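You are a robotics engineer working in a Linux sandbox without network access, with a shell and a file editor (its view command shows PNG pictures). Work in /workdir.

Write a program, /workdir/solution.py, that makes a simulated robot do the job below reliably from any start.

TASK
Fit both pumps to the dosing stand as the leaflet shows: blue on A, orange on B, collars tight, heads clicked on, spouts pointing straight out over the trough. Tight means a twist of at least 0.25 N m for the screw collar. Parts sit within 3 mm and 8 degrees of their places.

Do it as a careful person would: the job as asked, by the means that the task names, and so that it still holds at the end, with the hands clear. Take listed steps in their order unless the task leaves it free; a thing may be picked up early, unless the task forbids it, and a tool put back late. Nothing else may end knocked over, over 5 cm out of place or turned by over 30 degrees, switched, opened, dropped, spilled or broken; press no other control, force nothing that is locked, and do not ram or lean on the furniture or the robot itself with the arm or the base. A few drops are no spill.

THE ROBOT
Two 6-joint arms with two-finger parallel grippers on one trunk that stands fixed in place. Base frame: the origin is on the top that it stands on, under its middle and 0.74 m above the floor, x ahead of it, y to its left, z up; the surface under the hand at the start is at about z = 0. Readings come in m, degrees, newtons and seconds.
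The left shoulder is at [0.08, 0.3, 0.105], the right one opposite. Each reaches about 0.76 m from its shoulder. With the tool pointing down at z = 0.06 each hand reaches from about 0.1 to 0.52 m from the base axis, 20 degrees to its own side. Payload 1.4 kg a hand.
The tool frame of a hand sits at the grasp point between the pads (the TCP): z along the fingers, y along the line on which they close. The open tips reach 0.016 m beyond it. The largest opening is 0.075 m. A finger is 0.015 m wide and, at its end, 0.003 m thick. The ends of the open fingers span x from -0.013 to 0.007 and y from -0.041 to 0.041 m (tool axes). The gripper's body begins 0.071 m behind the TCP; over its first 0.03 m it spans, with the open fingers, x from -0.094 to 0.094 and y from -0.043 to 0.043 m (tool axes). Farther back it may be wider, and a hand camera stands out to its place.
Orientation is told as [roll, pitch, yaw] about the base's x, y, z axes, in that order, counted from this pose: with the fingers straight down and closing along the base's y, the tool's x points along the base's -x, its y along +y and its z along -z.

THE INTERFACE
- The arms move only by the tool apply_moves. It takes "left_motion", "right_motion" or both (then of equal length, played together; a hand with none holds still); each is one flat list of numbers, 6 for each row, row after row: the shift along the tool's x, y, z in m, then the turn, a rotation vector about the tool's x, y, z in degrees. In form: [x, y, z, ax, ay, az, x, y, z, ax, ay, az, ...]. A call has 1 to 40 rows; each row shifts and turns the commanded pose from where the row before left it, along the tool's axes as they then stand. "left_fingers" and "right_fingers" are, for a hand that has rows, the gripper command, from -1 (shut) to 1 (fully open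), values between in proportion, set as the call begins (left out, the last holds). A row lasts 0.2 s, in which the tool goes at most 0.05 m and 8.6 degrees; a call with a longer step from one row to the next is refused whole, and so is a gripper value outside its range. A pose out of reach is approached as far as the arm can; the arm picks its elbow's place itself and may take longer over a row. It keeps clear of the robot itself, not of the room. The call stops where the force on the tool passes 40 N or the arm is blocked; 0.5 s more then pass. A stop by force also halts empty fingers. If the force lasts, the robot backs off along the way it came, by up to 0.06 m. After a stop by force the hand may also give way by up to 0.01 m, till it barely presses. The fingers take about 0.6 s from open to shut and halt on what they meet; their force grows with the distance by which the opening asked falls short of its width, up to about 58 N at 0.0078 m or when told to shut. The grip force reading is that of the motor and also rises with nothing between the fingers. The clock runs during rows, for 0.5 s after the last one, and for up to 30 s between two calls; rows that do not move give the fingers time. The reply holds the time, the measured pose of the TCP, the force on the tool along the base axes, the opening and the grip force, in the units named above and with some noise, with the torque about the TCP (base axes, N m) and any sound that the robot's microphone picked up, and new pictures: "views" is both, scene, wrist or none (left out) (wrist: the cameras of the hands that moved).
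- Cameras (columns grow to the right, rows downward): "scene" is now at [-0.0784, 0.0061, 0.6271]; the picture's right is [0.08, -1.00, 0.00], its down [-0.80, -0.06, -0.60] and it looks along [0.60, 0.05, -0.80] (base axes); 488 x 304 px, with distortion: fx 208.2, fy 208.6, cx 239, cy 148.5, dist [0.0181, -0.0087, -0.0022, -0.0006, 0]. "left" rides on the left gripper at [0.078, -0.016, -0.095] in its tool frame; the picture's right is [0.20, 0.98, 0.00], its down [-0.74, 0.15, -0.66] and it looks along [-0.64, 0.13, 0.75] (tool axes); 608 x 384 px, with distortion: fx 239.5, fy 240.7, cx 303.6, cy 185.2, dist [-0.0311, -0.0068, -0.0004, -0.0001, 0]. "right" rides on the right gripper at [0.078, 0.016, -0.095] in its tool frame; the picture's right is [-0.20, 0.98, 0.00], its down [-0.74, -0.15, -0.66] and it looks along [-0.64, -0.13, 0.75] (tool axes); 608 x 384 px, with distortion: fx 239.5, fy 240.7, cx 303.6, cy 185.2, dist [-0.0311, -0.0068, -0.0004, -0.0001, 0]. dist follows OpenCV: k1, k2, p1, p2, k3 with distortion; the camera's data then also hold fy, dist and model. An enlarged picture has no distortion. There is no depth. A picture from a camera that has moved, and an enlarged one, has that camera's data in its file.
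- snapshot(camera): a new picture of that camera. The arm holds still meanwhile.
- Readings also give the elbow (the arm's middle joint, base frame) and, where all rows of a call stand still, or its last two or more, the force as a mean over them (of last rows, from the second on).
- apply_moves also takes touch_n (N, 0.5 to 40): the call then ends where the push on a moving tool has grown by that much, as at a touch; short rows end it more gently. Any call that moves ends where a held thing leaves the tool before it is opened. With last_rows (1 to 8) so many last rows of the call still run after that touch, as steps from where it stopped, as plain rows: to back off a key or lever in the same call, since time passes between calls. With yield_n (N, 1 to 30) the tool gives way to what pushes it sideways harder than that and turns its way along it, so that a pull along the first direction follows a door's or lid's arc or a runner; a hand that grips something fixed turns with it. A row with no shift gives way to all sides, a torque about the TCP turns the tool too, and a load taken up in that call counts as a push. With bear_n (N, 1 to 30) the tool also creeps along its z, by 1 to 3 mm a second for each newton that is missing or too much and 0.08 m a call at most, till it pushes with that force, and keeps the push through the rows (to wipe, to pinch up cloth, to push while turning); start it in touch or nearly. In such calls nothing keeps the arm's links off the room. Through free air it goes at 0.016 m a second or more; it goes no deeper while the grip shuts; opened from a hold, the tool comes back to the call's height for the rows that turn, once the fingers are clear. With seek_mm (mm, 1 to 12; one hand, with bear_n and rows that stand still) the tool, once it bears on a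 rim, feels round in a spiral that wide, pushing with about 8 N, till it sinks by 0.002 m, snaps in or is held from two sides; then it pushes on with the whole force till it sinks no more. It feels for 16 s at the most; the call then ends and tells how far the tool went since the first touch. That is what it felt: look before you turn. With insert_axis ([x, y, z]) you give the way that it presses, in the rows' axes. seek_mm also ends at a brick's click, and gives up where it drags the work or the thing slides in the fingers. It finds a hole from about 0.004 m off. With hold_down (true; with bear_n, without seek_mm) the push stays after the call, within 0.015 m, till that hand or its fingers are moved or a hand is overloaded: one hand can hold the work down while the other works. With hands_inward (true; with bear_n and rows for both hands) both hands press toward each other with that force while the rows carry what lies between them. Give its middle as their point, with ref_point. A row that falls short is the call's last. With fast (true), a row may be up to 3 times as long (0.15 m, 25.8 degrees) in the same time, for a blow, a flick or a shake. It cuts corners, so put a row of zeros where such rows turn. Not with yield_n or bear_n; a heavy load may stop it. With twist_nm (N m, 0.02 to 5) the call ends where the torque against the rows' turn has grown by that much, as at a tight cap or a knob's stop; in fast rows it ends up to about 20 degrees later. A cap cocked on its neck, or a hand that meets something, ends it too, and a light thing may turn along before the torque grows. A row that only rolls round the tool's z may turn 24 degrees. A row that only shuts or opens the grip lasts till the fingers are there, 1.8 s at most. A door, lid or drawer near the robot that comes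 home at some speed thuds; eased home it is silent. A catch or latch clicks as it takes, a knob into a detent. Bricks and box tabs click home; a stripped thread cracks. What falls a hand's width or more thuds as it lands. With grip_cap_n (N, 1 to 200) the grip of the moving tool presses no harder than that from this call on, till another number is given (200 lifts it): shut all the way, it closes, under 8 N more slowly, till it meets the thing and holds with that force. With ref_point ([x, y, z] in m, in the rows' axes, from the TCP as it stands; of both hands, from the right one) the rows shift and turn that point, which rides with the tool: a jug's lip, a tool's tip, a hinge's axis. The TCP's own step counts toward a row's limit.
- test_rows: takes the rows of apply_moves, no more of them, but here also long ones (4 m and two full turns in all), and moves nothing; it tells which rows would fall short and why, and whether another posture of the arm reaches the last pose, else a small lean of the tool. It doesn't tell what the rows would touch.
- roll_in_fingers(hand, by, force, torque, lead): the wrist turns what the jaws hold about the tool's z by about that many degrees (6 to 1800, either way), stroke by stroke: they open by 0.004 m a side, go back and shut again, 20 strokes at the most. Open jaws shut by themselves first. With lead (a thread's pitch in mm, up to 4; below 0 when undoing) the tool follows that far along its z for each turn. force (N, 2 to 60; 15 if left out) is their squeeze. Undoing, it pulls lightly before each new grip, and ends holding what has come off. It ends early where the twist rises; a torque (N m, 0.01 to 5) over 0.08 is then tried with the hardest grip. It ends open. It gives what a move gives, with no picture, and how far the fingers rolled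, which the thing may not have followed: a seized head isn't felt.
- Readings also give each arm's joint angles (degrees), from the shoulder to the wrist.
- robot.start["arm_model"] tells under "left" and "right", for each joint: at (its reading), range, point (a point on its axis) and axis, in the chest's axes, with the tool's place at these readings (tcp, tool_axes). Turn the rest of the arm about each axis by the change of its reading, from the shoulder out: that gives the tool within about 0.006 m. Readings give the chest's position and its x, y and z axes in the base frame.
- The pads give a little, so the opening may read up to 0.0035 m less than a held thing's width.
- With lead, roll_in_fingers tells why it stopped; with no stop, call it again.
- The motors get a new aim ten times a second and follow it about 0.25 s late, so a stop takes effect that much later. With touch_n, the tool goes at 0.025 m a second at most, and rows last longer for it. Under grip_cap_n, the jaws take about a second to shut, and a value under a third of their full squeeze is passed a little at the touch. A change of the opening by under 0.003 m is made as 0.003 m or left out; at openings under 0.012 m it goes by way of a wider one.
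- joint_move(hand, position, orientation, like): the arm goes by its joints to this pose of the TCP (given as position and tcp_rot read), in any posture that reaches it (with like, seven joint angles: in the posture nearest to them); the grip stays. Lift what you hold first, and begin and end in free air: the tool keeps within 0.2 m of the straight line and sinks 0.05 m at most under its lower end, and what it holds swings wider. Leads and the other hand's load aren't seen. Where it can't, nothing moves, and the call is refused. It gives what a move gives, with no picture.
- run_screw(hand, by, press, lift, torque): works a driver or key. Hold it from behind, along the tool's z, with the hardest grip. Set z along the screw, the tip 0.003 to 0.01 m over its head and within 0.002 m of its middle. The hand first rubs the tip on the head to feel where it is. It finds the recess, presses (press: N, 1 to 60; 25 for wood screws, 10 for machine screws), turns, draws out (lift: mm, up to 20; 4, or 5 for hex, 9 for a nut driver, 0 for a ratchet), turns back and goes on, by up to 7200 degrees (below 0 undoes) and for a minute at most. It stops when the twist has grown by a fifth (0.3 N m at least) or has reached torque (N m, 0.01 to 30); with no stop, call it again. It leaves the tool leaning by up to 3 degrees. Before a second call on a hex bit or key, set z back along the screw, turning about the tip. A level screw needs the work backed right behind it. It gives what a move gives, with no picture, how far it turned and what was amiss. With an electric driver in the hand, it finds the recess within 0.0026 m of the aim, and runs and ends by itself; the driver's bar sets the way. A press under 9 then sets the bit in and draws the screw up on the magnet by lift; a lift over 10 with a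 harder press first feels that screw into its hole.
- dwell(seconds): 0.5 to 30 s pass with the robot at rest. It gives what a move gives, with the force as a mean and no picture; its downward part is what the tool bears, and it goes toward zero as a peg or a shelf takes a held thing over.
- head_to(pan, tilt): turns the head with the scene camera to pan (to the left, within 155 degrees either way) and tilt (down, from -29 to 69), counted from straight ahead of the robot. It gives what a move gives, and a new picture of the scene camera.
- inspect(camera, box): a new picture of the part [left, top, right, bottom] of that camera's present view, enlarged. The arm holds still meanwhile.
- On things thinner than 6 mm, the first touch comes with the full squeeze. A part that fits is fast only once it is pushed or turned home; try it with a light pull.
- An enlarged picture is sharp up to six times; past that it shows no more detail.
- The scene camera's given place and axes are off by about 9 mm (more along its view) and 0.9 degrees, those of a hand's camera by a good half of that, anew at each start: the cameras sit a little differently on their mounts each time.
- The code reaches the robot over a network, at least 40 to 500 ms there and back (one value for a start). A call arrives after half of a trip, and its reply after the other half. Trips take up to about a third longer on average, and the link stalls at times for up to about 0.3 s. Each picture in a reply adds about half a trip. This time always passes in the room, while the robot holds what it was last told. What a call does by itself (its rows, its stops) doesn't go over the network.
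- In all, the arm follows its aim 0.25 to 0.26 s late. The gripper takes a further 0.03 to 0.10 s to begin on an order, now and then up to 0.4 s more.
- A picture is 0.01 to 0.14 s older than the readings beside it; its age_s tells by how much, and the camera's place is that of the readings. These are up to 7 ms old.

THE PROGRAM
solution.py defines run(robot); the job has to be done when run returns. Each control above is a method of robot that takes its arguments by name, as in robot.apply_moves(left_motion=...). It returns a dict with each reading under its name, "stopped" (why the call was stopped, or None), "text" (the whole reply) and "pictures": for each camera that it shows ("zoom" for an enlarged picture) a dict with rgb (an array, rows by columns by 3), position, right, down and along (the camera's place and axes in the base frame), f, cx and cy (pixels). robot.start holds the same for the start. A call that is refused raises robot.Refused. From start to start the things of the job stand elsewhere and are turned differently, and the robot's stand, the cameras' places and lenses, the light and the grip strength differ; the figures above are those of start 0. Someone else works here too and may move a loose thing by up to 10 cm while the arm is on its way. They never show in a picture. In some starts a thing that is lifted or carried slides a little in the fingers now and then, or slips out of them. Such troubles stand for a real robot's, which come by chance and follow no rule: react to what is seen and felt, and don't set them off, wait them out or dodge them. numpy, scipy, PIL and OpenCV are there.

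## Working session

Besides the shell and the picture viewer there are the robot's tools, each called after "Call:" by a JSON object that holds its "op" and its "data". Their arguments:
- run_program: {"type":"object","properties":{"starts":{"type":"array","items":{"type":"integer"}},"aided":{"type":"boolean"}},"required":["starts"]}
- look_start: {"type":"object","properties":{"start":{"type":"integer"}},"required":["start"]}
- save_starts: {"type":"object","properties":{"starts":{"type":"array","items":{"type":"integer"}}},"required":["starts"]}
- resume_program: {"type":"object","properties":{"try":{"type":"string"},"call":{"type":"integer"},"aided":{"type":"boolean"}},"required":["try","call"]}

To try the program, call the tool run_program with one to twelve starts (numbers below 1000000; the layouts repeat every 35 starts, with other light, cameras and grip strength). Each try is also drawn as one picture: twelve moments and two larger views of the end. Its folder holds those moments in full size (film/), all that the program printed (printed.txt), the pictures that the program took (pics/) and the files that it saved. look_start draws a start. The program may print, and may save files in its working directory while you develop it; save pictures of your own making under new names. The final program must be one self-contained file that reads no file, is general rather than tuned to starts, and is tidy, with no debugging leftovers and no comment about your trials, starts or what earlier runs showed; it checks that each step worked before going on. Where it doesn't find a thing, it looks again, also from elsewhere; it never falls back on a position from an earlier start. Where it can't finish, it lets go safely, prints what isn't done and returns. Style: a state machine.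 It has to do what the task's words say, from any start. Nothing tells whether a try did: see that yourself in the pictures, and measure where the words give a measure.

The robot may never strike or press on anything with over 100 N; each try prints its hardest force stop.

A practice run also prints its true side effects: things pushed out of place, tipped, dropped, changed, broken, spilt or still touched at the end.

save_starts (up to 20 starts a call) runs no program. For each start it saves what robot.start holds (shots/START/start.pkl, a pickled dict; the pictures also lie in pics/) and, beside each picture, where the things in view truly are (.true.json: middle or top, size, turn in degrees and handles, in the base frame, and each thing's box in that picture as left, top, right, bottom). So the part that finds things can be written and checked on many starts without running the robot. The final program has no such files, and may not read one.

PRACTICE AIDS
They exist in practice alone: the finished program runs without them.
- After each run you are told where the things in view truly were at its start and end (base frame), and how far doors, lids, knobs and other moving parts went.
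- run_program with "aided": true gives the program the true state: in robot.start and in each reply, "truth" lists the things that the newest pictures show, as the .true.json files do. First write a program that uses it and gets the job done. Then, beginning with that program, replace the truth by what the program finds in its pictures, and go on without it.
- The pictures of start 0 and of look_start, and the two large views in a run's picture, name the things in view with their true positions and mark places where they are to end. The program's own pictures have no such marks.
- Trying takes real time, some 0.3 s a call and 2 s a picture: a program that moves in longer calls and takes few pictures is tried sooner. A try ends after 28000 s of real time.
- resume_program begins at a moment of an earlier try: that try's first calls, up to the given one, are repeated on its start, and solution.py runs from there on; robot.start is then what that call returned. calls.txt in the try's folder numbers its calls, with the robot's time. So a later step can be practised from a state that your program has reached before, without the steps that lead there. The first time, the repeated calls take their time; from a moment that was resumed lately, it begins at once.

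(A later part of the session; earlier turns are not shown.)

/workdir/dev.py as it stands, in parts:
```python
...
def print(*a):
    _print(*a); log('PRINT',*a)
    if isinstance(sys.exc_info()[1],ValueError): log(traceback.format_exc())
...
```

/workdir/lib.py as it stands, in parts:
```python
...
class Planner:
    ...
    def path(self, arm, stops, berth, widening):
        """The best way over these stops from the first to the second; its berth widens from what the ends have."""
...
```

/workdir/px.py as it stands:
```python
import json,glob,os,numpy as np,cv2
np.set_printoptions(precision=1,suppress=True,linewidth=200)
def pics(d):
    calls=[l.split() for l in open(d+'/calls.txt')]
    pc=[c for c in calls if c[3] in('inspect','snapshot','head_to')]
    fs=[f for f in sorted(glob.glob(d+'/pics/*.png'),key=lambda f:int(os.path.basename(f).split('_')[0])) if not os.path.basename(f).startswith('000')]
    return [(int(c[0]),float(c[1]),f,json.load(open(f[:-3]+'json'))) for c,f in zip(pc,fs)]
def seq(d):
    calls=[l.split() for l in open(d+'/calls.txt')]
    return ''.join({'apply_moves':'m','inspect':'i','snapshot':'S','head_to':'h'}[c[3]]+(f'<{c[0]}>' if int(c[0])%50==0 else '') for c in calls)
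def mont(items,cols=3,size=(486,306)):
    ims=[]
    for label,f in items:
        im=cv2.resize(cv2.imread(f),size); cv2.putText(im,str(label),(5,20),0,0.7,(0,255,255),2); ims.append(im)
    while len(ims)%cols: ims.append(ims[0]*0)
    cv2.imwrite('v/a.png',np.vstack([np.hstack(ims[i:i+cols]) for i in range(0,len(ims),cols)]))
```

```bash
cd /workdir && sed -n 1,166p src/70_job.py; sed -n 338,392p src/70_job.py; sed -n 495,550p src/70_job.py; rm -f v/a.png; python3 - <<'E'
from px import *
d='runs/039_start1415'
P={c:(t,f,j) for c,t,f,j in pics(d)}
ks=sorted(k for k in P if 505<k<=530)
for k in ks: print(k,P[k][0],os.path.basename(P[k][1]),np.array(P[k][2]['position']).round(2).tolist(),np.array(P[k][2]['along']).round(2).tolist())
sel=[k for k in ks if k<=520][-3:]+[524,525,527,529,603,613]
mont([(k,P[k][1]) for k in sel])
E
```

```text
# ---------------------------------------------------------------- the job

# For each kind of part, in mm: the height of its seat over the neck; how far over that it comes clear of the pump;
# how far over that an edge of it can catch; and the height of that edge in the part.
SEATS = {'barrel': (0, 97, 41, -41), 'collar': (-13, 72.5, 45.2, 17.8), 'ring': (7, 52.5, 43, 0),
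         'head': (49.8, 10, 9.5, 0)}
THREAD_DEPTH = 9 * MM
THREAD_TURN = 1090 * DEG
PIN_LENGTH = 9.5 * MM
TIGHT = 0.65    # The twist to be read on a tight collar: twice what is asked, and the joints' friction.
# Where a part that catches is tried next, along and across the hand camera's line of sight.
FUMBLES = np.array([(0, 0), (0, 0), (1.2, 0), (-1.2, 0), (0.6, 1), (-0.6, -1), (-0.6, 1), (0.6, -1),
                    (2.3, 0), (-2.3, 0)]) * MM


class Step:
    """One line of the leaflet: a part of this kind goes on the pump of this paint."""

    def __init__(self, scene, name, paint):
        self.name, self.paint = name, paint
        self.choices = [part for part in scene.parts if part.kind.name == name and part.kind.paint in (paint, BLACK)]
        self.base = scene.stand if name == 'barrel' else scene.barrels[paint]
        height, self.entry, self.catch, self.edge = np.multiply(SEATS[name], MM)
        self.local = (frame(origin=NECKS[paint]) @ spin(EZ, heading(TO_TROUGH)) if name == 'barrel'
                      else shift(z=height))
        self.travel = THREAD_DEPTH * (name == 'collar')
        self.part = None
        self.done = self.clicked = False
        self.setbacks = self.regrips = self.searches = self.turned = 0
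        self.doubted = set()

    @property
    def seat(self):
        return self.base.pose @ self.local

    def assume(self, part, height):
        """Takes it that the part is on the pump, this far above its seat."""
        self.part, part.known = part, True
        part.put(self.base, self.local @ shift(z=height), part.play(np.array([0.6, 0.6, 2]), np.array([1.5, 1.5, 3])))

    def accepts(self, misfit):
        """Whether a part that is this far off its seat is on the pump. A head also has to have clicked."""
        if self.name == 'head':
            return self.clicked and misfit[2] < 4 * MM
        return misfit[2] < self.travel + 3 * MM and length(misfit[3:5]) < 8 * DEG

    def __str__(self):
        return f'the {self.name} of the {PAINT_NAMES[self.paint]} pump'


class Job:
    """A state machine: each state is a method that returns the next one."""

    def __init__(self, robot):
        self.scene = Scene(robot)
        self.planner = Planner(self.scene)
        self.steps = [Step(self.scene, name, paint) for name in SEATS for paint in PAINT_NAMES]
        self.step, self.arm = self.steps[0], self.scene.arms[0]
        self.part = self.plan = self.stroke = None
        self.looked_over = False
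        self.state = self.begin

    def advance(self):
        if max(self.step.setbacks, self.step.regrips) > 12:
            self.state = self.give_up
        try:
            self.state = self.state()
        except (Setback, ValueError) as setback:
            print(f'Setback with {self.step}: {setback}')
            self.step.setbacks += 1
            self.state = self.recover

    # Finding and choosing

    def begin(self):
        for arm in self.scene.arms:
            arm.glide(tool_pose((0.36, 0.3 * arm.side, 0.2), 0, 20 * DEG), 25 * MM)
            self.park(arm)
        self.scene.survey()
        for arm in self.scene.arms:
            self.search_with([arm])
            self.search_with([arm])
        return self.choose

    def search(self):
        """Looks for the part from ever new places, ever less choosy, and now and then whether it is on its pump."""
        step = self.step
        step.searches += 1
        self.scene.leniency = min(self.scene.leniency + 0.015, 0.14)
        if step.searches % 5:
            self.search_with(self.scene.arms)
        else:
            step.assume(min(step.choices, key=lambda part: part.known), step.travel)
        return self.choose

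    def choose(self):
        if all(step.done for step in self.steps):
            return self.finish
        self.step = step = next(step for step in self.steps if not step.done)
        if not self.scene.stand.known:
            raise Setback('the stand is nowhere to be seen')
        if step.part:
            self.part = step.part
            return self.check
        parts = [part for part in step.choices if part in self.scene.loose_parts()]
        if not parts:
            return self.search
        self.scene.leniency = 0.0
        options = []
        for part in parts:
            seatings = self.planner.seatings(part, step)
            plan = self.planner.direct(part, postures_of(part), seatings)
            if plan:
                options.append((plan.cost, part, plan))
            if not plan or plan.cost > 5:
                cost, plan, _, _ = self.planner.aside(part, self.planner.picks(part), seatings)
                options.append((cost + 2 + step.regrips, part, plan))
        _, part, plan = min(options, key=lambda option: option[0])
        self.part, self.plan = (part, plan) if plan else self.planner.freeing(part)
        return self.approach

    # Taking and carrying

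    def approach(self):
        part, plan = self.part, self.plan
        if plan is None:
            part.known = part is self.step.part
            raise Setback('neither hand can take it')
        self.arm = arm = plan.arm
        self.looked_over = False
        part.reframe(inverse(part.pose) @ plan.pose)
        arm.set_jaws(plan.opening)
        self.travel(arm, backed_off(part.pose @ plan.tool, HOVER))
        self.heed(self.scene.search(arm.camera))
        self.heed(self.scene.look(arm.camera, part.corners), part)
        posture = arm.postures(part.pose @ plan.tool)
        if joint_room(posture) < 0 or self.planner.gaps(arm, posture[None])[0] < -2 * MM:
            self.step.regrips += 1
            return self.choose
        if not plan.grips:
            return self.shove
        arm.settle(backed_off(part.pose @ plan.tool, 25 * MM), 2 * MM)
        return self.grasp

    def shove(self):
        arm, part, plan = self.arm, self.part, self.plan
        self.step.regrips += 1
        for height in (25 * MM, 8 * MM, 0.0):
            arm.settle(shift(z=height) @ part.pose @ plan.tool, 1.5 * MM, TIP)
        arm.glide(plan.shove @ part.pose @ plan.tool, 3 * MM, False)
        part.put(self.scene.room, plan.shove @ part.pose, part.play(5, 3))
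        self.withdraw()
        return self.review

    def grasp(self):
        arm, part, plan = self.arm, self.part, self.plan
        arm.settle(part.pose @ plan.tool, 2 * MM)
        self.heed(self.scene.look(arm.camera, part.corners))
        arm.settle(part.pose @ plan.tool, MM)
        arm.set_jaws(0, 30)
        if abs(arm.opening - plan.grips.width) > 5 * MM:
            raise Setback('the jaws did not close on it')
        part.attach(arm.tool)
        arm.load = part
        return self.turn_head if part is self.step.part else self.lift


    # Setbacks and the end

    def recover(self):
        """Gets the hand clear of whatever it was doing."""
        arm, part, step = self.arm, self.arm.load, self.step
        self.planner.shun(arm)
        arm.relax()
        if part and (part is step.part or abs(arm.opening - self.plan.grips.width) > 0.4 * self.plan.grips.width):
            part.attach(self.scene.room)
            part.known, arm.load = False, None
            if length(self.misfit()[:2]) < 10 * MM:
                step.assume(part, step.travel)
        if not arm.load:
            arm.set_jaws(arm.opening + SLACK)
        if self.planner.gaps(arm, arm.joints[None])[0] < 15 * MM:
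            self.withdraw()
        if self.scene.missing_parts():
            self.scene.search(arm.camera)
        return self.review

    def review(self):
        """Looks everything over anew."""
        self.scene.find_fixtures()
        for arm in self.scene.arms:
            self.park(arm)
        self.scene.survey()
        if not self.arm.load:
            return self.choose
        self.find_in_hand(4.0, 15.0)
        return self.carry

    def give_up(self):
        with contextlib.suppress(Setback, ValueError):
            self.recover()
            if self.arm.load:
                self.lay_down([], looking=False)
            self.park(self.arm)
        print('Not done:', ', '.join(str(step) for step in self.steps if not step.done))

    def finish(self):
        """Takes the hands away, and then checks the heads once more."""
        for arm in self.scene.arms:
            self.park(arm)
        if self.looked_over:
            return print('Both pumps are fitted.')
        self.looked_over = True
        self.scene.find_fixtures()
        for step in self.steps:
            step.done = step.name != 'head'
        return self.choose

    # Moving a part over its pump

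    def tool_over_seat(self, height, offset=(0, 0)):
        return verdicts

    def watch(self, also_from_head=True):
        if self.arm.load:
            self.slacken(0.5, 1.5)
        self.heed(self.look_at_pump([self.arm.camera] + [self.scene.camera] * also_from_head))

    def heed(self, verdicts, needed=None):
        """A thing that wasn't found is a setback: always if it is needed, else once in a step."""
        missed = {thing for thing, found in verdicts.items() if not found} - self.step.doubted
        if needed and not verdicts.get(needed):
            missed.add(needed)
            needed.known = needed.parent is not self.scene.room
        self.step.doubted |= missed
        if missed:
            raise Setback('not found where expected: ' + ', '.join(sorted(thing.name for thing in missed)))

    def search_with(self, arms):
        self.arm, pose = self.planner.vantage(arms)
        self.travel(self.arm, pose)
        self.scene.search(self.arm.camera)

    # Moving the arms

    def withdraw(self):
        """Takes the hand out of close quarters, and tells whether it has come that far."""
        pose = self.planner.way_out(self.arm)
        self.arm.glide(pose, 8 * MM, False)
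        return length(pose[:3, 3] - self.arm.tool.pose[:3, 3]) < 18 * MM

    def travel(self, arm, pose):
        """Takes the tool to that pose. An empty hand stops to get its bearings before it enters close quarters."""
        for other in self.scene.arms:
            if other is not arm:
                self.park(other)
        route = self.planner.route(arm, arm.postures(pose))
        roomy = np.flatnonzero(self.planner.gaps(arm, route) > 18 * MM)
        if not arm.load and len(roomy) and roomy[-1] < len(route) - 1:
            arm.drive(route[:roomy[-1] + 1])
            self.scene.look(arm.camera)
            route = self.planner.route(arm, arm.postures(pose))
        arm.drive(route)

    def park(self, arm):
        pose = tool_pose((0.14, 0.56 * arm.side, 0.2), 72 * DEG * arm.side, 20 * DEG)
        if length(arm.tool.pose[:3, 3] - pose[:3, 3]) > 0.04:
            arm.drive(self.planner.route(arm, arm.postures(pose)))


def run(robot):
    job = Job(robot)
    while job.state:
        job.advance()
508 877.3 557_right.png [0.35, -0.32, 0.17] [-0.01, -0.5, -0.87]
509 877.6 558_zoom.png [0.35, -0.32, 0.17] [-0.01, -0.5, -0.87]
512 880.1 561_zoom.png [0.36, -0.32, 0.13] [-0.02, -0.5, -0.87]
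520 888.5 569_zoom.png [0.36, -0.32, 0.17] [-0.01, -0.5, -0.87]
522 890.1 571_scene.png [-0.08, -0.0, 0.62] [0.55, -0.0, -0.84]
524 894.8 573_scene.png [-0.08, -0.0, 0.62] [0.55, -0.0, -0.84]
525 895.1 574_zoom.png [-0.08, -0.0, 0.62] [0.55, -0.0, -0.84]
526 895.3 575_zoom.png [-0.08, -0.0, 0.62] [0.55, -0.0, -0.84]
527 895.5 576_zoom.png [-0.08, -0.0, 0.62] [0.55, -0.0, -0.84]
528 896.1 577_scene.png [-0.08, -0.0, 0.62] [0.55, -0.0, -0.84]
529 896.5 578_zoom.png [0.13, -0.45, 0.27] [0.12, -0.86, -0.5]
```

```bash
cd /workdir && cat src/50_scene.py
```

```text
# ---------------------------------------------------------------- the table and what is on it

PAINT_NAMES = {BLUE: 'blue', ORANGE: 'orange'}
RING_HEIGHTS = {BLUE: 12, ORANGE: 27}


class Scene:
    """Keeps track of all things, from whatever picture is handed in."""

    TILES = [grid([0.13, 0.52], [y - 0.2, y + 0.2], [0.0]) for y in (0.0, 0.32, -0.32)]
    SPOTS = grid(np.arange(0.1, 0.56, 0.03), np.arange(-0.54, 0.55, 0.03), [0.015])
    STANDING = spread_of(np.array([8, 8, 0.15]), np.array([0.05, 0.05, 3]))

    def __init__(self, robot):
        self.room = Room()
        self.arms = [Arm(robot, self.room, name) for name in SIDES]
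        lens = View(robot.head_to(pan=0, tilt=57)['pictures']['scene'])
        self.camera = Camera(robot, 'scene', lens, self.room, lens.told, spread_of(np.array([6, 6, 10]), 0.9))
        self.stand = Thing(self.room, stand_kind(), 'stand')
        self.boards = [Thing(self.room, board_kind(side), name + ' board') for name, side in SIDES.items()]
        self.leaflet = Thing(self.room, leaflet_kind(), 'leaflet')
        self.ranges = {self.stand: ((0.12, 0.5), (-0.3, 0.31), (0, 360)),
                       self.boards[0]: ((0.15, 0.55), (-0.05, 0.51), (-138, -41)),
                       self.boards[1]: ((0.15, 0.55), (-0.5, 0.06), (-138, -41)),
                       self.leaflet: ((0.4, 0.75), (-0.35, 0.36), (-126, -50))}
        self.fixtures = list(self.ranges)
        self.barrels = self.pair(barrel_kind)
        self.rings = self.pair(lambda paint: ring_kind(paint, RING_HEIGHTS[paint]))
        self.heads = self.pair(head_kind)
        collar = collar_kind()
        self.collars = [Thing(self.room, collar, 'collar') for _ in PAINT_NAMES]
        self.parts = [*self.barrels.values(), *self.collars, *self.rings.values(), *self.heads.values()]
        self.unseen = np.ones(len(self.SPOTS))
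        self.leniency = 0.0
        for arm in self.arms:
            self.refine(arm.camera.lens, arm.fingers)

    def pair(self, kind_of):
        kinds = {paint: kind_of(paint) for paint in PAINT_NAMES}
        return {paint: Thing(self.room, kind, f'{PAINT_NAMES[paint]} {kind.name}') for paint, kind in kinds.items()}

    def things(self, but=()):
        return [thing for thing in self.fixtures + self.parts if thing.known and thing not in but]

    def bodies(self, camera, but=()):
        """All that may hide something from that camera, as shapes with their poses in the room."""
        things = self.things(but) + [finger for arm in self.arms for finger in arm.fingers if finger not in but]
        return ([thing.body for thing in things] + [(FOOTING, np.eye(4))]
                + [body for arm in self.arms for body in arm.casings(camera)])

    def ground(self, points):
        """The height of the table, or of the floor that each point is over or has sunk into a little."""
        height = np.zeros(points.shape[:-1])
        for thing in self.things():
            for floor in thing.kind.floors:
                over = floor.distance(thing.pose, points * (1, 1, 0) + EZ * floor.top / 2) < 0
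                height = np.maximum(height, floor.top * (over & (points[..., 2] > floor.top - 20 * MM)))
        return height

    def clearance(self, centres, radii, but=()):
        """How far each ball is from the nearest thing, up to 40 mm."""
        flat, radii = centres.reshape(-1, 3), np.broadcast_to(radii, centres.shape[:-1]).ravel()
        gaps = np.minimum(np.minimum(flat[:, 2], TABLE[1, 0] - flat[:, 0]) - radii, 40 * MM)
        squares = (flat ** 2).sum(1)
        for pose, blocks in [(np.eye(4), FOOTING_BLOCKS)] + [(t.pose, t.kind.blocks) for t in self.things(but)]:
            for block in blocks:
                middle = carry(pose, block.pose[:3, 3])
                near = np.flatnonzero(squares - 2 * (flat @ middle) + middle @ middle
                                      < (block.radius + radii + gaps) ** 2)
                if len(near):
                    gaps[near] = np.minimum(gaps[near], block.distance(pose, flat[near]) - radii[near])
        return gaps.reshape(centres.shape[:-1])

    def showing(self, view, thing):
        """How many edge samples of a thing should show in a view, and which share of all that is."""
        to_camera = inverse(view.pose)
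        others = [(shape, to_camera @ pose) for shape, pose in self.bodies(view.camera, [thing])]
        edges = Edges(view, thing.kind.shape, to_camera @ thing.pose, others)
        return len(edges.points), len(edges.points) / edges.expected

    def fit(self, view, things, play=0.0):
        """Fits things to a view as far as the doubt about them, and this play, lets them move."""
        to_camera = inverse(view.pose)
        bodies = [(thing.kind.shape, to_camera @ thing.pose) for thing in things]
        others = [(shape, to_camera @ pose) for shape, pose in self.bodies(view.camera, things)]
        gains = np.vstack([thing.gain_from(view.camera) for thing in things])
        prior = gains @ self.room.covariance @ gains.T + block_diag(*[self.blur(*body) + play for body in bodies])
        return gains, prior, best_fit(view, bodies, others, prior)

    def refine(self, view, things):
        """Learns from where these things show. Tells, for each that is in view, whether it was found."""
        shares = {thing: self.showing(view, thing) for thing in things}
        tracked = [thing for thing in things if shares[thing][0] >= 25]
        missed = []
        while tracked:
            gains, prior, fit = self.fit(view, tracked)
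            if fit.support.min() >= 0.6:
                self.room.learn(gains, prior, fit.twists, fit.covariance)
                break
            missed.append(tracked.pop(fit.support.argmin()))
        return {thing: thing in tracked or self.retrace(view, thing)
                for thing in things if thing in tracked or (thing in missed and shares[thing][1] > 0.3)}

    def retrace(self, view, thing):
        """Seeks a thing close to where it was, as if it had been nudged."""
        play = self.STANDING if thing in self.fixtures else thing.play(4, 10)
        gains, prior, fit = self.fit(view, [thing], play)
        if fit.support[0] < 0.78 or fit.hits[0] < 25:
            return False
        thing.loosen(play)
        self.room.learn(gains, prior, fit.twists, fit.covariance)
        return True

    @staticmethod
    def blur(shape, pose):
        """The doubt that a good fit leaves, most of it in the distance."""
        sight = inverse(pose)[:3, 3] - shape.middle
        deep = np.concatenate([sight * (0.002 + 0.12 * MM / min(shape.radius, 0.05)), np.zeros(3)])
        return spread_of(0.1 + 0.3 * length(sight), 0.012 / shape.radius) + np.outer(deep, deep)

    def look(self, camera, points=None):
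        """Looks at these points, or all round, and learns from whatever shows."""
        return self.refine(camera.take(points), self.things())

    def in_sight(self, camera, pose):
        """Which spots of the table a camera sees well from that pose."""
        points, rays = carry(inverse(pose), self.SPOTS), pose[:3, 3] - self.SPOTS
        seen = camera.lens.shows(points, 20) & (rays[:, 2] > 0.5 * length(rays))
        passed = self.SPOTS[seen] + rays[seen] / rays[seen, 2:] * np.linspace(0.015, 0.08, 5)[:, None, None]
        seen[seen] = (self.clearance(passed, 0.0, self.parts) > 10 * MM).all(0)
        return seen

    def search(self, camera):
        """Looks all round with that camera, also for what is missing."""
        view = camera.take()
        verdicts = self.refine(view, self.things())
        self.unseen[self.in_sight(camera, camera.pose)] *= 0.1
        self.find_parts([view])
        return verdicts

    def find_fixtures(self):
        view = self.camera.take()
        verdicts = self.refine(view, [thing for thing in self.fixtures if thing.known])
        missing = [thing for thing in self.fixtures if not verdicts.get(thing, thing.known)]
        for thing in missing:
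            thing.known = False
        for thing in missing:
            pose, support = find_fixture(view, thing.kind, *self.ranges[thing], self.bodies(self.camera, self.parts))
            thing.put(self.room, on_table(*pose[:2, 3], heading(pose[:, 0])), self.STANDING)
            thing.known = support > 0.6
        self.refine(view, [thing for thing in missing if thing.known])

    def loose_parts(self):
        return [part for part in self.parts if part.known and part.parent is self.room]

    def missing_parts(self):
        return [part for part in self.parts if not part.known]

    def survey(self):
        """Looks over the whole table with the head's camera."""
        self.find_fixtures()
        views = [self.camera.take(tile) for tile in self.TILES]
        verdicts = [self.refine(view, self.things()) for view in views]
        for part in self.loose_parts():
            votes = [verdict[part] for verdict in verdicts if part in verdict]
            part.known = any(votes) or not votes
        self.find_parts(views)
        self.unseen[:] = 1.0
        self.search(self.camera)

    def sightings(self, view, paint, near=None):
        """For each patch of that paint, how each missing kind would explain it."""
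        kinds = dict.fromkeys(part.kind for part in self.missing_parts() if part.kind.paint == paint)
        found = []
        for level in (0.0, CANISTER_TOP) if kinds else ():
            search = Search(view, self.bodies(view.camera), self.ground, level)
            for pixel, patch in search.patches(paint):
                if near is None or length(view.ground(pixel, near[2]) - near) < 0.045:
                    found += [(kind, search.sighting(kind, pixel, patch)) for kind in kinds]
        return [(sighting.score, kind, sighting, view) for kind, sighting in found if sighting]

    def find_parts(self, views):
        """Seeks the missing parts in these views, and confirms each find in an enlarged picture."""
        for paint in (BLUE, ORANGE, BLACK):
            leads = [lead for view in views for lead in self.sightings(view, paint)]
            tried = []
            for score, kind, sighting, view in sorted(leads, key=lambda lead: -lead[0]):
                spot = carry(sighting.pose, kind.anchor)
                if score < 0.4 or all(part.kind is not kind for part in self.missing_parts()):
                    continue
                if any(length(spot - old) < 0.025 for old in tried):
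                    continue
                tried.append(spot)
                close = view.camera.take(np.vstack([carry(sighting.pose, kind.shape.corners),
                                                    spot + grid([-0.04, 0.04], [-0.04, 0.04], [0])]))
                self.refine(close, self.things())
                score, kind, sighting, _ = max(self.sightings(close, paint, spot), key=lambda lead: lead[0],
                                               default=(0, None, None, None))
                if score + self.leniency > (0.58 if paint == BLACK else 0.66):
                    part = next(part for part in self.missing_parts() if part.kind is kind)
                    part.put(close.camera, inverse(close.pose) @ sighting.pose, sighting.covariance + spread_of(0.5, 1))
                    part.attach(self.room)
                    part.known = True
```

View /workdir/v/a.png

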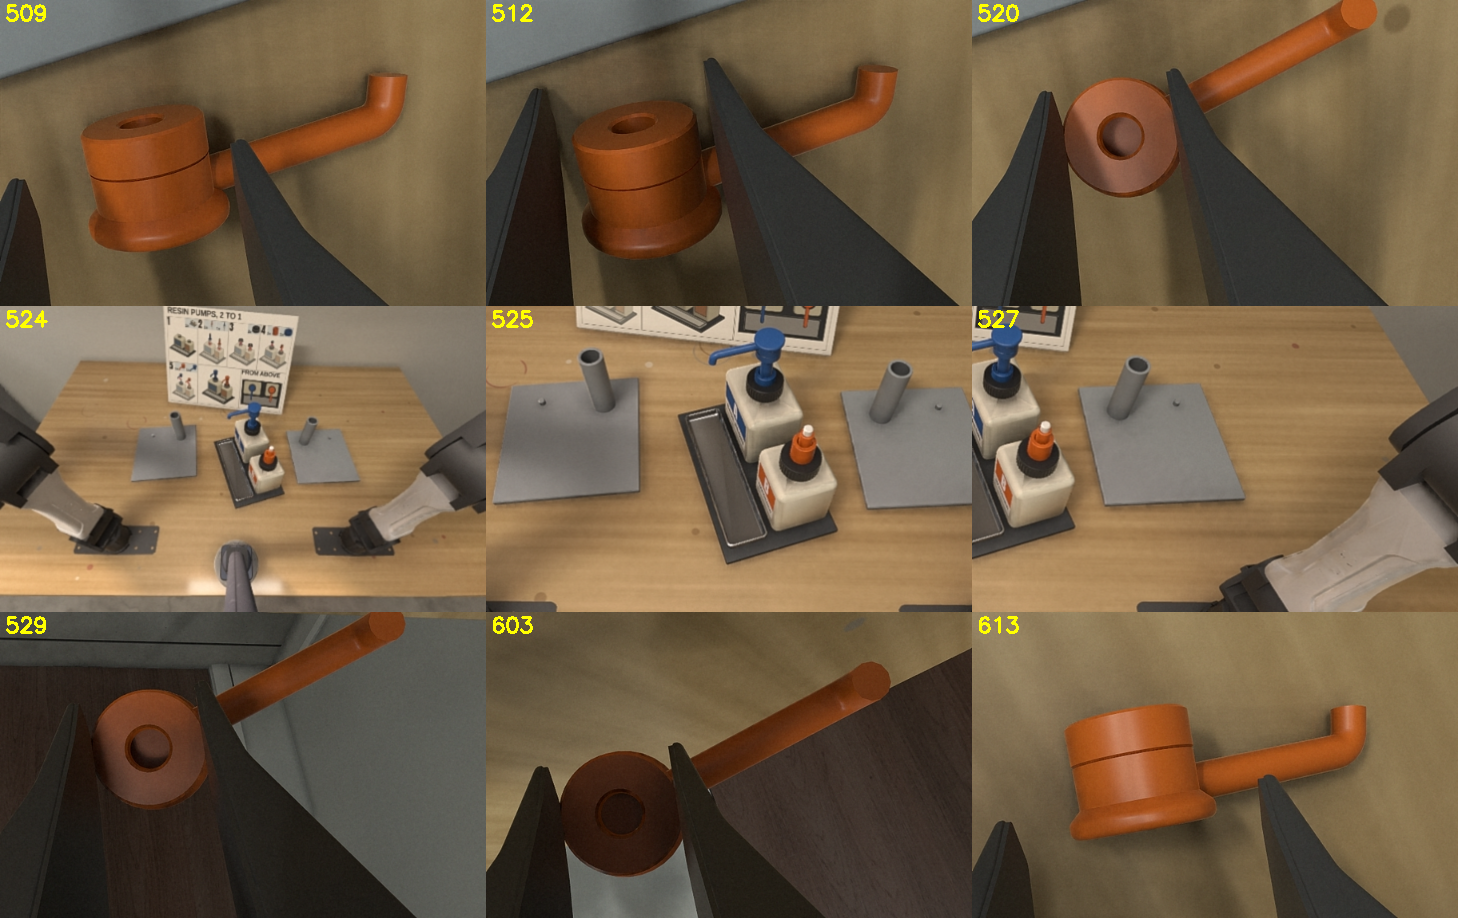

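```bash
cd /workdir && sed -n 166,194p src/70_job.py; sed -n 438,496p src/70_job.py; cat src/40_belief.py; grep -n "def best_fit" -A45 src/30_vision.py; cat off.py | head -60
```

```text
    def lift(self):
        """A part that does not come up is let go again: it may be fast on its pump."""
        if not self.withdraw():
            return self.release
        self.step.clicked = False
        self.find_in_hand(2.5, 6.0)
        return self.carry

    def carry(self):
        arm, part, step = self.arm, self.part, self.step
        turns = spin(EZ, np.arange(0, 360 if part.kind.round else 1, 5) * DEG)
        costs = self.planner.rate_seating(arm, part, step.seat @ inverse(part.local @ turns), step, self.plan.opening)
        if part not in step.choices or not self.plan.grips.for_fitting or costs.min() > 4 + self.plan.cost:
            return self.set_aside
        part.reframe(turns[costs.argmin()])
        self.travel(arm, self.tool_over_seat(step.entry + 10 * MM))
        self.find_in_hand(1.0, 3.0)
        self.heed(self.scene.look(arm.camera))
        return getattr(self, 'fit_' + step.name)

    def set_aside(self):
        self.step.regrips += 1
        self.lay_down(self.planner.seatings(self.part, self.step) if self.part in self.step.choices else [])
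        return self.choose if self.part.known else self.review

    # Fitting

    def fit_barrel(self):
        raise Setback('it catches on its way down')

    def lay_down(self, seatings, looking=True):
        """Sets the held part down on a free spot, if possible one from which it can be fitted."""
        arm, part, plan = self.arm, self.part, self.plan
        _, plan, held, resting = self.planner.aside(part, [Plan(0.0, arm, part.pose, plan.grips, inverse(part.local))],
                                                    seatings)
        if plan is None:
            raise Setback('there is no room to set it down')
        self.travel(arm, backed_off(held @ plan.tool, HOVER))
        if looking:
            self.find_in_hand(1.0, 3.0)
            self.heed(self.scene.look(arm.camera))
        arm.settle(shift(z=8 * MM) @ held @ inverse(part.local), 2 * MM)
        arm.glide(held @ inverse(part.local), 4 * MM, False)
        arm.set_jaws(plan.opening)
        arm.load = None
        part.attach(self.scene.room)
        self.withdraw()
        part.put(self.scene.room, resting, part.play(3, 6))
        part.known = self.scene.look(arm.camera, part.corners).get(part, False)

    # Looking

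    def slacken(self, millimetres, degrees):
        """Allows that the held part has slid or turned between the jaws by about this much."""
        arm, part, middle = self.arm, self.part, self.plan.grips.middle
        pivot = transfer(frame(origin=middle[:3, 3]))
        part.loosen(pivot @ part.play(millimetres, degrees) @ pivot.T)
        ends = carry(middle, [EZ * 0.01, -EZ * 0.01])
        across = part.local[1, :3]
        gains = np.hstack([[across, across], np.cross(ends, across)]) @ part.gain_from(arm.tool)
        self.scene.room.measure(gains, -carry(part.local, ends)[:, 1], np.eye(2) * (0.6 * MM) ** 2)

    def find_in_hand(self, millimetres, degrees):
        self.slacken(millimetres, degrees)
        self.heed(self.scene.refine(self.arm.camera.take(self.part.corners), [self.part]), self.part)

    def find_on_pump(self):
        """Seeks the part where it should be and where it may have caught, then again with the arm out of the way."""
        for attempt, height in enumerate([np.clip(self.height(), 0, self.step.travel), self.step.catch] * 2):
            self.step.assume(self.part, height)
            if attempt == 2:
                self.park(self.arm)
            if self.look_at_pump([self.arm.camera, self.scene.camera]).get(self.part):
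                return True
        return False

    def look_at_pump(self, cameras):
        """Looks closely at the part and the pump that it goes on, and tells what any of the cameras found."""
        neck = self.scene.stand.pose @ frame(origin=NECKS[self.step.paint])
        points = np.vstack([self.part.corners, carry(neck, circle(0.025, -0.016))])
        points, verdicts = points[points[:, 2] > 0.09], {}
        for camera in cameras:
            if camera.lens.shows(carry(inverse(camera.pose), points), 20).any():
                for thing, found in self.scene.look(camera, points).items():
                    verdicts[thing] = found or verdicts.get(thing, False)
        return verdicts

# ---------------------------------------------------------------- where everything is believed to be

def spread_of(millimetres, degrees):
    """The covariance of a twist with these deviations (one number, or one for each axis)."""
    return np.diag(np.concatenate([np.ones(3) * millimetres * MM, np.ones(3) * degrees * DEG]) ** 2)


class Room:
    """The base frame. It keeps one Kalman filter over all that is estimated in it."""

    pose = np.eye(4)

    def __init__(self):
        self.room = self
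        self.covariance = np.zeros((0, 0))
        self.estimates = []

    def gain(self):
        return np.zeros((6, len(self.covariance)))

    def join(self, estimate, covariance):
        start = len(self.covariance)
        self.covariance = block_diag(self.covariance, covariance)
        self.estimates.append(estimate)
        return slice(start, len(self.covariance))

    def learn(self, gains, prior, values, posterior):
        """Takes in a measurement of the numbers that these gains give, told as its prior and posterior."""
        weights = self.covariance @ gains.T @ inverse(prior)
        covariance = self.covariance - weights @ (prior - posterior) @ weights.T
        self.covariance = (covariance + covariance.T) / 2
        change = weights @ values
        for estimate in self.estimates:
            estimate.correct(change[estimate.span])

    def measure(self, gains, values, noise):
        """Takes in a plain measurement with that covariance."""
        prior = gains @ self.covariance @ gains.T + noise
        self.learn(gains, prior, values, 0 * prior)


class Estimate:
    """Some of the filter's numbers."""

    def __init__(self, room, covariance, values=None):
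        self.room, self.values = room, values
        self.span = room.join(self, covariance)

    def correct(self, change):
        self.values = self.values + change

    def loosen(self, covariance, kept=1.0):
        """Adds doubt, and keeps only that share of the old one."""
        self.room.covariance[self.span] *= kept
        self.room.covariance[:, self.span] *= kept
        self.room.covariance[self.span, self.span] += covariance


class Place(Estimate):
    """A frame whose pose on its parent is uncertain."""

    def __init__(self, parent, local, covariance):
        super().__init__(parent.room, covariance)
        self.parent, self.local = parent, local

    @property
    def pose(self):
        return self.parent.pose @ self.local

    def own_gain(self):
        return np.eye(6)

    def gain(self):
        """How this frame twists with each number of the filter."""
        gain = transfer(inverse(self.local)) @ self.parent.gain()
        gain[:, self.span] += self.own_gain()
        return gain

    def gain_from(self, other):
        return self.gain() - transfer(inverse(self.pose) @ other.pose) @ other.gain()

    def correct(self, change):
        self.local = self.local @ nudge(change)

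    def put(self, parent, local, covariance):
        self.parent, self.local = parent, local
        self.loosen(covariance, 0.0)

    def remap(self, gain):
        mapping = np.eye(len(self.room.covariance))
        mapping[self.span] = gain
        self.room.covariance = mapping @ self.room.covariance @ mapping.T

    def attach(self, parent):
        """Changes the parent and stays where it is."""
        self.remap(self.gain_from(parent))
        self.parent, self.local = parent, inverse(parent.pose) @ self.pose

    def reframe(self, change):
        """Moves the frame on a body that looks the same afterwards."""
        self.remap(transfer(inverse(change)) @ self.gain_from(self.parent))
        self.local = self.local @ change


class Linkage(Place):
    """An arm from foot to tool. Each joint is off its reading by a fixed angle and by its sag."""

    def __init__(self, foot):
        super().__init__(foot, np.eye(4), np.diag([0.03] * 6 + [0.001, 0.005, 0.005, 0.02, 0.02, 0.001]) ** 2)
        self.errors = np.zeros(12)
        self.joints = np.zeros(6)

    def error(self, joints):
        return self.errors[:6] + self.errors[6:] * weight_torques(joints)

    def links(self, joints):
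        return link_poses(joints + self.error(joints))

    def set(self, joints):
        self.joints = joints
        self.local = self.links(joints)[-1]

    def own_gain(self):
        slopes = joint_slopes(self.links(self.joints))
        return np.hstack([slopes, slopes * weight_torques(self.joints)])

    def correct(self, change):
        self.errors = self.errors + change
        self.set(self.joints)


class Lag:
    """Learns how far an arm's joints come to rest from their command.

    Friction holds them back, the more the greater their load; some bias comes and goes with the posture;
    and the pose that the robot has as its aim is known only roughly after a stop.
    """

    BIAS = np.eye(6) * (0.2 * DEG) ** 2

    def __init__(self, aim):
        self.room = Room()
        self.friction = Estimate(self.room, np.diag(np.repeat([0.05, 0.02], 6) * DEG) ** 2, JOINT_FRICTION.ravel())
        self.bias = Estimate(self.room, self.BIAS, np.zeros(6))
        self.aim = Place(self.room, aim, spread_of(0.7, 0.1))

    def at(self, postures, ways):
        """The lag in postures that each joint comes to going that way: -1, 0 or 1."""
        idle, loaded = self.friction.values.reshape(2, 6)
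        return ways * (idle + loaded * np.abs(weight_torques(postures))) + self.bias.values

    def leave(self, distance):
        kept = np.exp(-distance)
        self.bias.values = self.bias.values * kept
        self.bias.loosen(self.BIAS * (1.01 - kept ** 2), kept)

    def learn(self, posture, ways, shortfall):
        gains = np.hstack([np.diag(ways), np.diag(ways * np.abs(weight_torques(posture))), np.eye(6),
                           -np.linalg.pinv(joint_slopes(link_poses(posture)))])
        self.room.measure(gains, np.clip(shortfall, -0.8 * DEG, 0.8 * DEG),
                          np.diag(np.where(ways, 0.15, 0.25) * DEG) ** 2)


class Thing(Place):
    """Something that can be seen. It counts only while it is known where it is."""

    def __init__(self, parent, kind, name):
        super().__init__(parent, np.eye(4), spread_of(0.01, 0.01))
        self.kind, self.name = kind, name
        self.known = False

    @property
    def body(self):
        return self.kind.shape, self.pose

    @property
    def corners(self):
        return carry(self.pose, self.kind.cloud)

    def play(self, millimetres, degrees):
        """The covariance of a move by about this much; a round part's turn about its axis doesn't count."""
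        return spread_of(millimetres, np.multiply(degrees, (1, 1, not self.kind.round)))

    @contextlib.contextmanager
    def supposed(self, pose):
        """For trying things out: meanwhile it lies so."""
        local, self.local = self.local, inverse(self.parent.pose) @ pose
        try:
            yield
        finally:
            self.local = local
210:def best_fit(view, bodies, others, prior):
211-    """A fit whose search is as wide as the prior is vague; a wide one is tried from several starts."""
212-    edges = [Edges(view, *body, bodies[:k] + bodies[k + 1:] + others, 100) for k, body in enumerate(bodies)]
213-    slopes = block_diag(*[e.slopes(pose) for e, (_, pose) in zip(edges, bodies)])
214-    reach = min(2.5 * np.percentile(np.sqrt(((slopes @ prior) * slopes).sum(1)), 90), 60) if len(slopes) else 0
215-    fits = [Fit(view, bodies, others, prior, narrowing(reach))]
216-    if reach > 14:
217-        starts = np.random.default_rng(0).normal(size=(600, len(prior))) @ np.linalg.cholesky(prior).T
218-        scores = np.zeros(len(starts))
219-        for e, (_, pose), twists in zip(edges, bodies, starts.reshape(len(starts), -1, 1, 6).swapaxes(0, 1)):
220-            points = e.points[e.outline]
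221-            pixels = view.pixels(carry(pose, points + twists[..., :3] + np.cross(twists[..., 3:], points)))
222-            scores += view.step_across(pixels, e.normals[e.outline], e.paint[e.outline], round(reach / 6)).sum(1)
223-        fits += [Fit(view, bodies, others, prior, narrowing(reach / 2), starts[k])
224-                 for k in np.argsort(-scores)[:1 if fits[0].support.min() > 0.85 else 4]]
225-        fits += [Fit(view, bodies, others, prior, narrowing(9), start / 2) for start in starts[:10 // len(bodies) ** 2]]
226-    return max(fits, key=lambda fit: (np.concatenate(fit.odds) - 0.2).sum() / (len(slopes) + 1) - 0.01 * fit.strain)
from dbg import *
import lib,pickle,glob,time,sys
class Up(pickle.Unpickler):
    def persistent_load(s,i): return None if i=='robot' else getattr(lib,i)
def job(run,start,k=''):
    return Up(open(sorted(glob.glob(f'/workdir/runs/{run}_start{start}/k{k}*.pkl'))[0],'rb')).load()
def lean(p): return np.arctan2(-p.tool[2,0],-p.tool[2,2])/DEG
import json,re
from PIL import Image
def pic(run,start,n):
    d=f'/workdir/runs/{run}_start{start}/'
    calls=[int(l.split()[0]) for l in open(d+'calls.txt') if l.split()[-1] in('inspect','snapshot','head_to')]
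    fs=sorted(glob.glob(d+'pics/*[a-z].json'),key=lambda f:int(f.split('/')[-1].split('_')[0])); fs=[f for f in fs if 'true' not in f and '/000_' not in f]
    assert len(fs)==len(calls),(len(fs),len(calls)); f=fs[calls.index(n)]
    d=json.load(open(f)); d['rgb']=np.array(Image.open(f[:-4]+'png').convert('RGB')); return d
def upgrade(j):
    sc=j.scene
    if hasattr(sc.room,'places'): sc.room.estimates=sc.room.places
    j.planner=Planner(sc); sc.leniency=0.0
    for p in (0,1): sc.rings[p].kind=ring_kind(p,RING_HEIGHTS[p]); sc.barrels[p].kind=barrel_kind(p); sc.heads[p].kind=head_kind(p)
    sc.stand.kind=stand_kind(); sc.boards[0].kind=board_kind(1); sc.boards[1].kind=board_kind(-1); sc.leaflet.kind=leaflet_kind(); sc.collars[0].kind=sc.collars[1].kind=collar_kind()
    return j
def chain(j,step,part,maxn=4):
    "offline: plans until direct"
    o=[]; pl=j.planner
    for _ in range(maxn):
        se=pl.seatings(part,step); d=pl.direct(part,postures_of(part),se)
        c,p,h,r=(np.inf,None,None,None) if d and d.cost<=5 else pl.aside(part,pl.picks(part),se)
        if d and d.cost<=c+2: return o+[f'D {d.arm.name[0]} {d.cost:.1f} l{lean(d):.0f}'],True
        if p is None: return o+['NONE'],False
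        o.append(f'A {p.arm.name[0]} {p.cost:.1f}/{c:.1f} x{p.grips.middle[0,3]*1000:.0f}z{p.grips.middle[2,3]*1000:.0f} l{lean(p):.0f} tilt{np.degrees(length(turn_of(inverse(h)@r))):.0f} up{r[2,2]:.1f}')
        part.local=r
    return o,False
def parked(j):
    for a in j.scene.arms: a.linkage.set(a.postures(tool_pose((0.14,0.56*a.side,0.2),72*DEG*a.side,20*DEG)))
    return j
```

```bash
cd /workdir && cmp solution.py final_v5.py && echo same && python3 -m pyflakes solution.py 2>&1 | head -5; grep -n "^import\|^from" solution.py; grep -n "print(" solution.py; grep -n -i -E "trial|debug|start [0-9]|earlier run|TODO" solution.py
```

```text
same
python3.13: No module named pyflakes
7:import contextlib
8:import functools
9:import heapq
10:import itertools
12:import cv2
13:import numpy as np
14:from scipy.linalg import block_diag
15:from scipy.spatial import KDTree
16:from scipy.spatial.transform import Rotation
1892:            print(f'Setback with {self.step}: {setback}')
2199:        print('Not done:', ', '.join(str(step) for step in self.steps if not step.done))
2206:            return print('Both pumps are fitted.')
703:    trials = []
710:        trials.append((scores.max(), on_table(*(cell[scores.argmax(), :2] + (x, y)), yaw)))
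711:    trials.sort(key=lambda trial: -trial[0])
713:    fits = [Fit(view, [(kind.shape, to_camera @ pose)], others, prior, (10, 5, 3)) for _, pose in trials[:8]]
807:            trials = []
815:                trials.append((scores.max(), rotation, pixel + shifts[scores.argmax()]))
816:            scores = np.array([trial[0] for trial in trials])
819:                yield self.resting(kind, *trials[k][1:]), oddness
857:        trials = []
860:            trials.append((self.rate(kind, fit, patch) - oddness, fit))
861:        if not trials:
863:        score, fit = max(trials, key=lambda trial: trial[0])
1666:            trials = (self.layings(part, plan, up) for plan, up in itertools.islice(unlike.values(), 10))
1667:            layings += itertools.chain(*itertools.islice(filter(None, trials), 3))
```

View /workdir/runs/039_start1418/film.png

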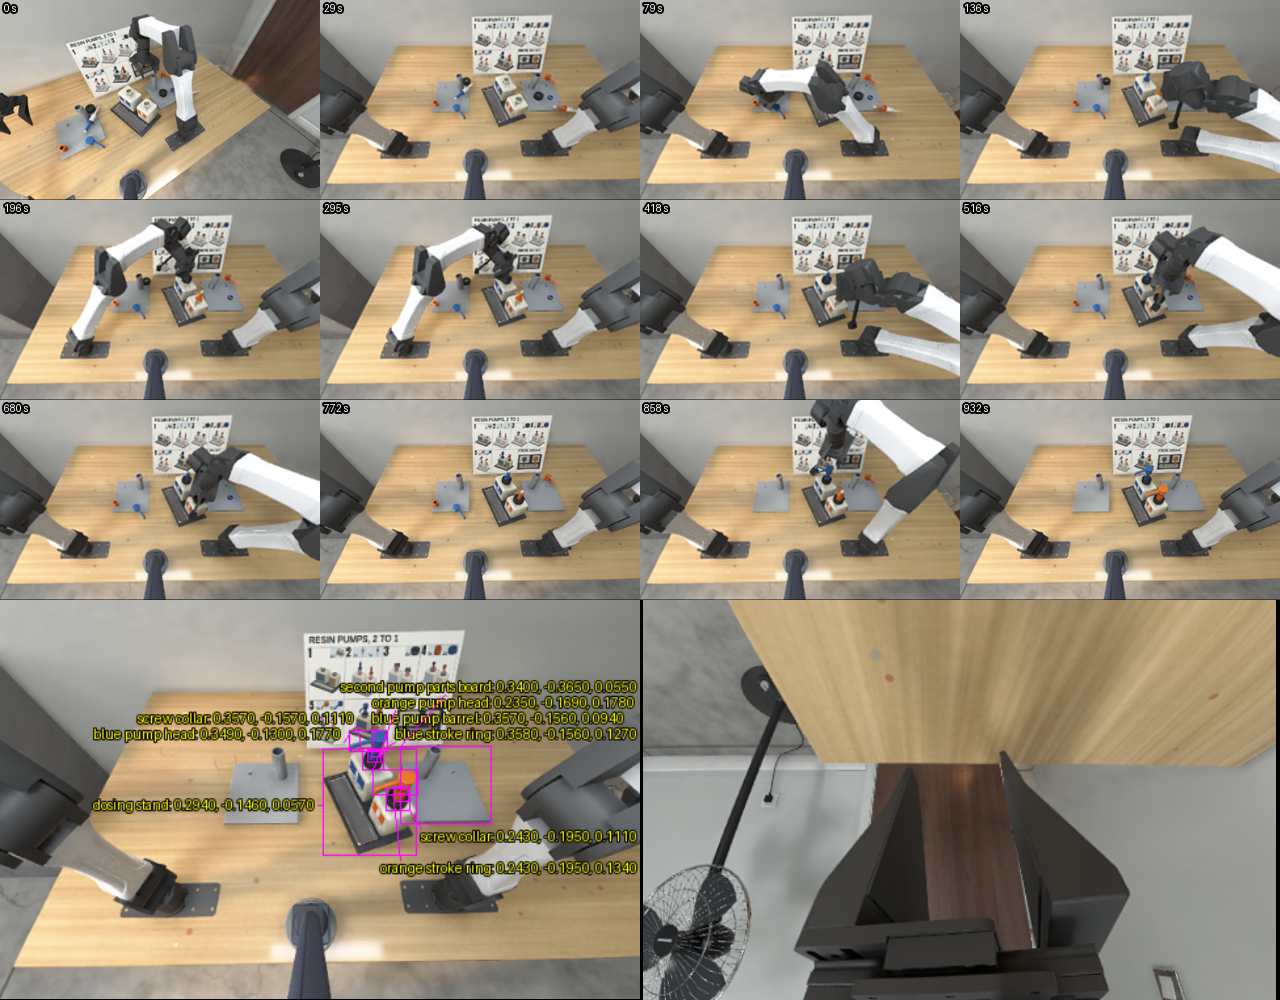

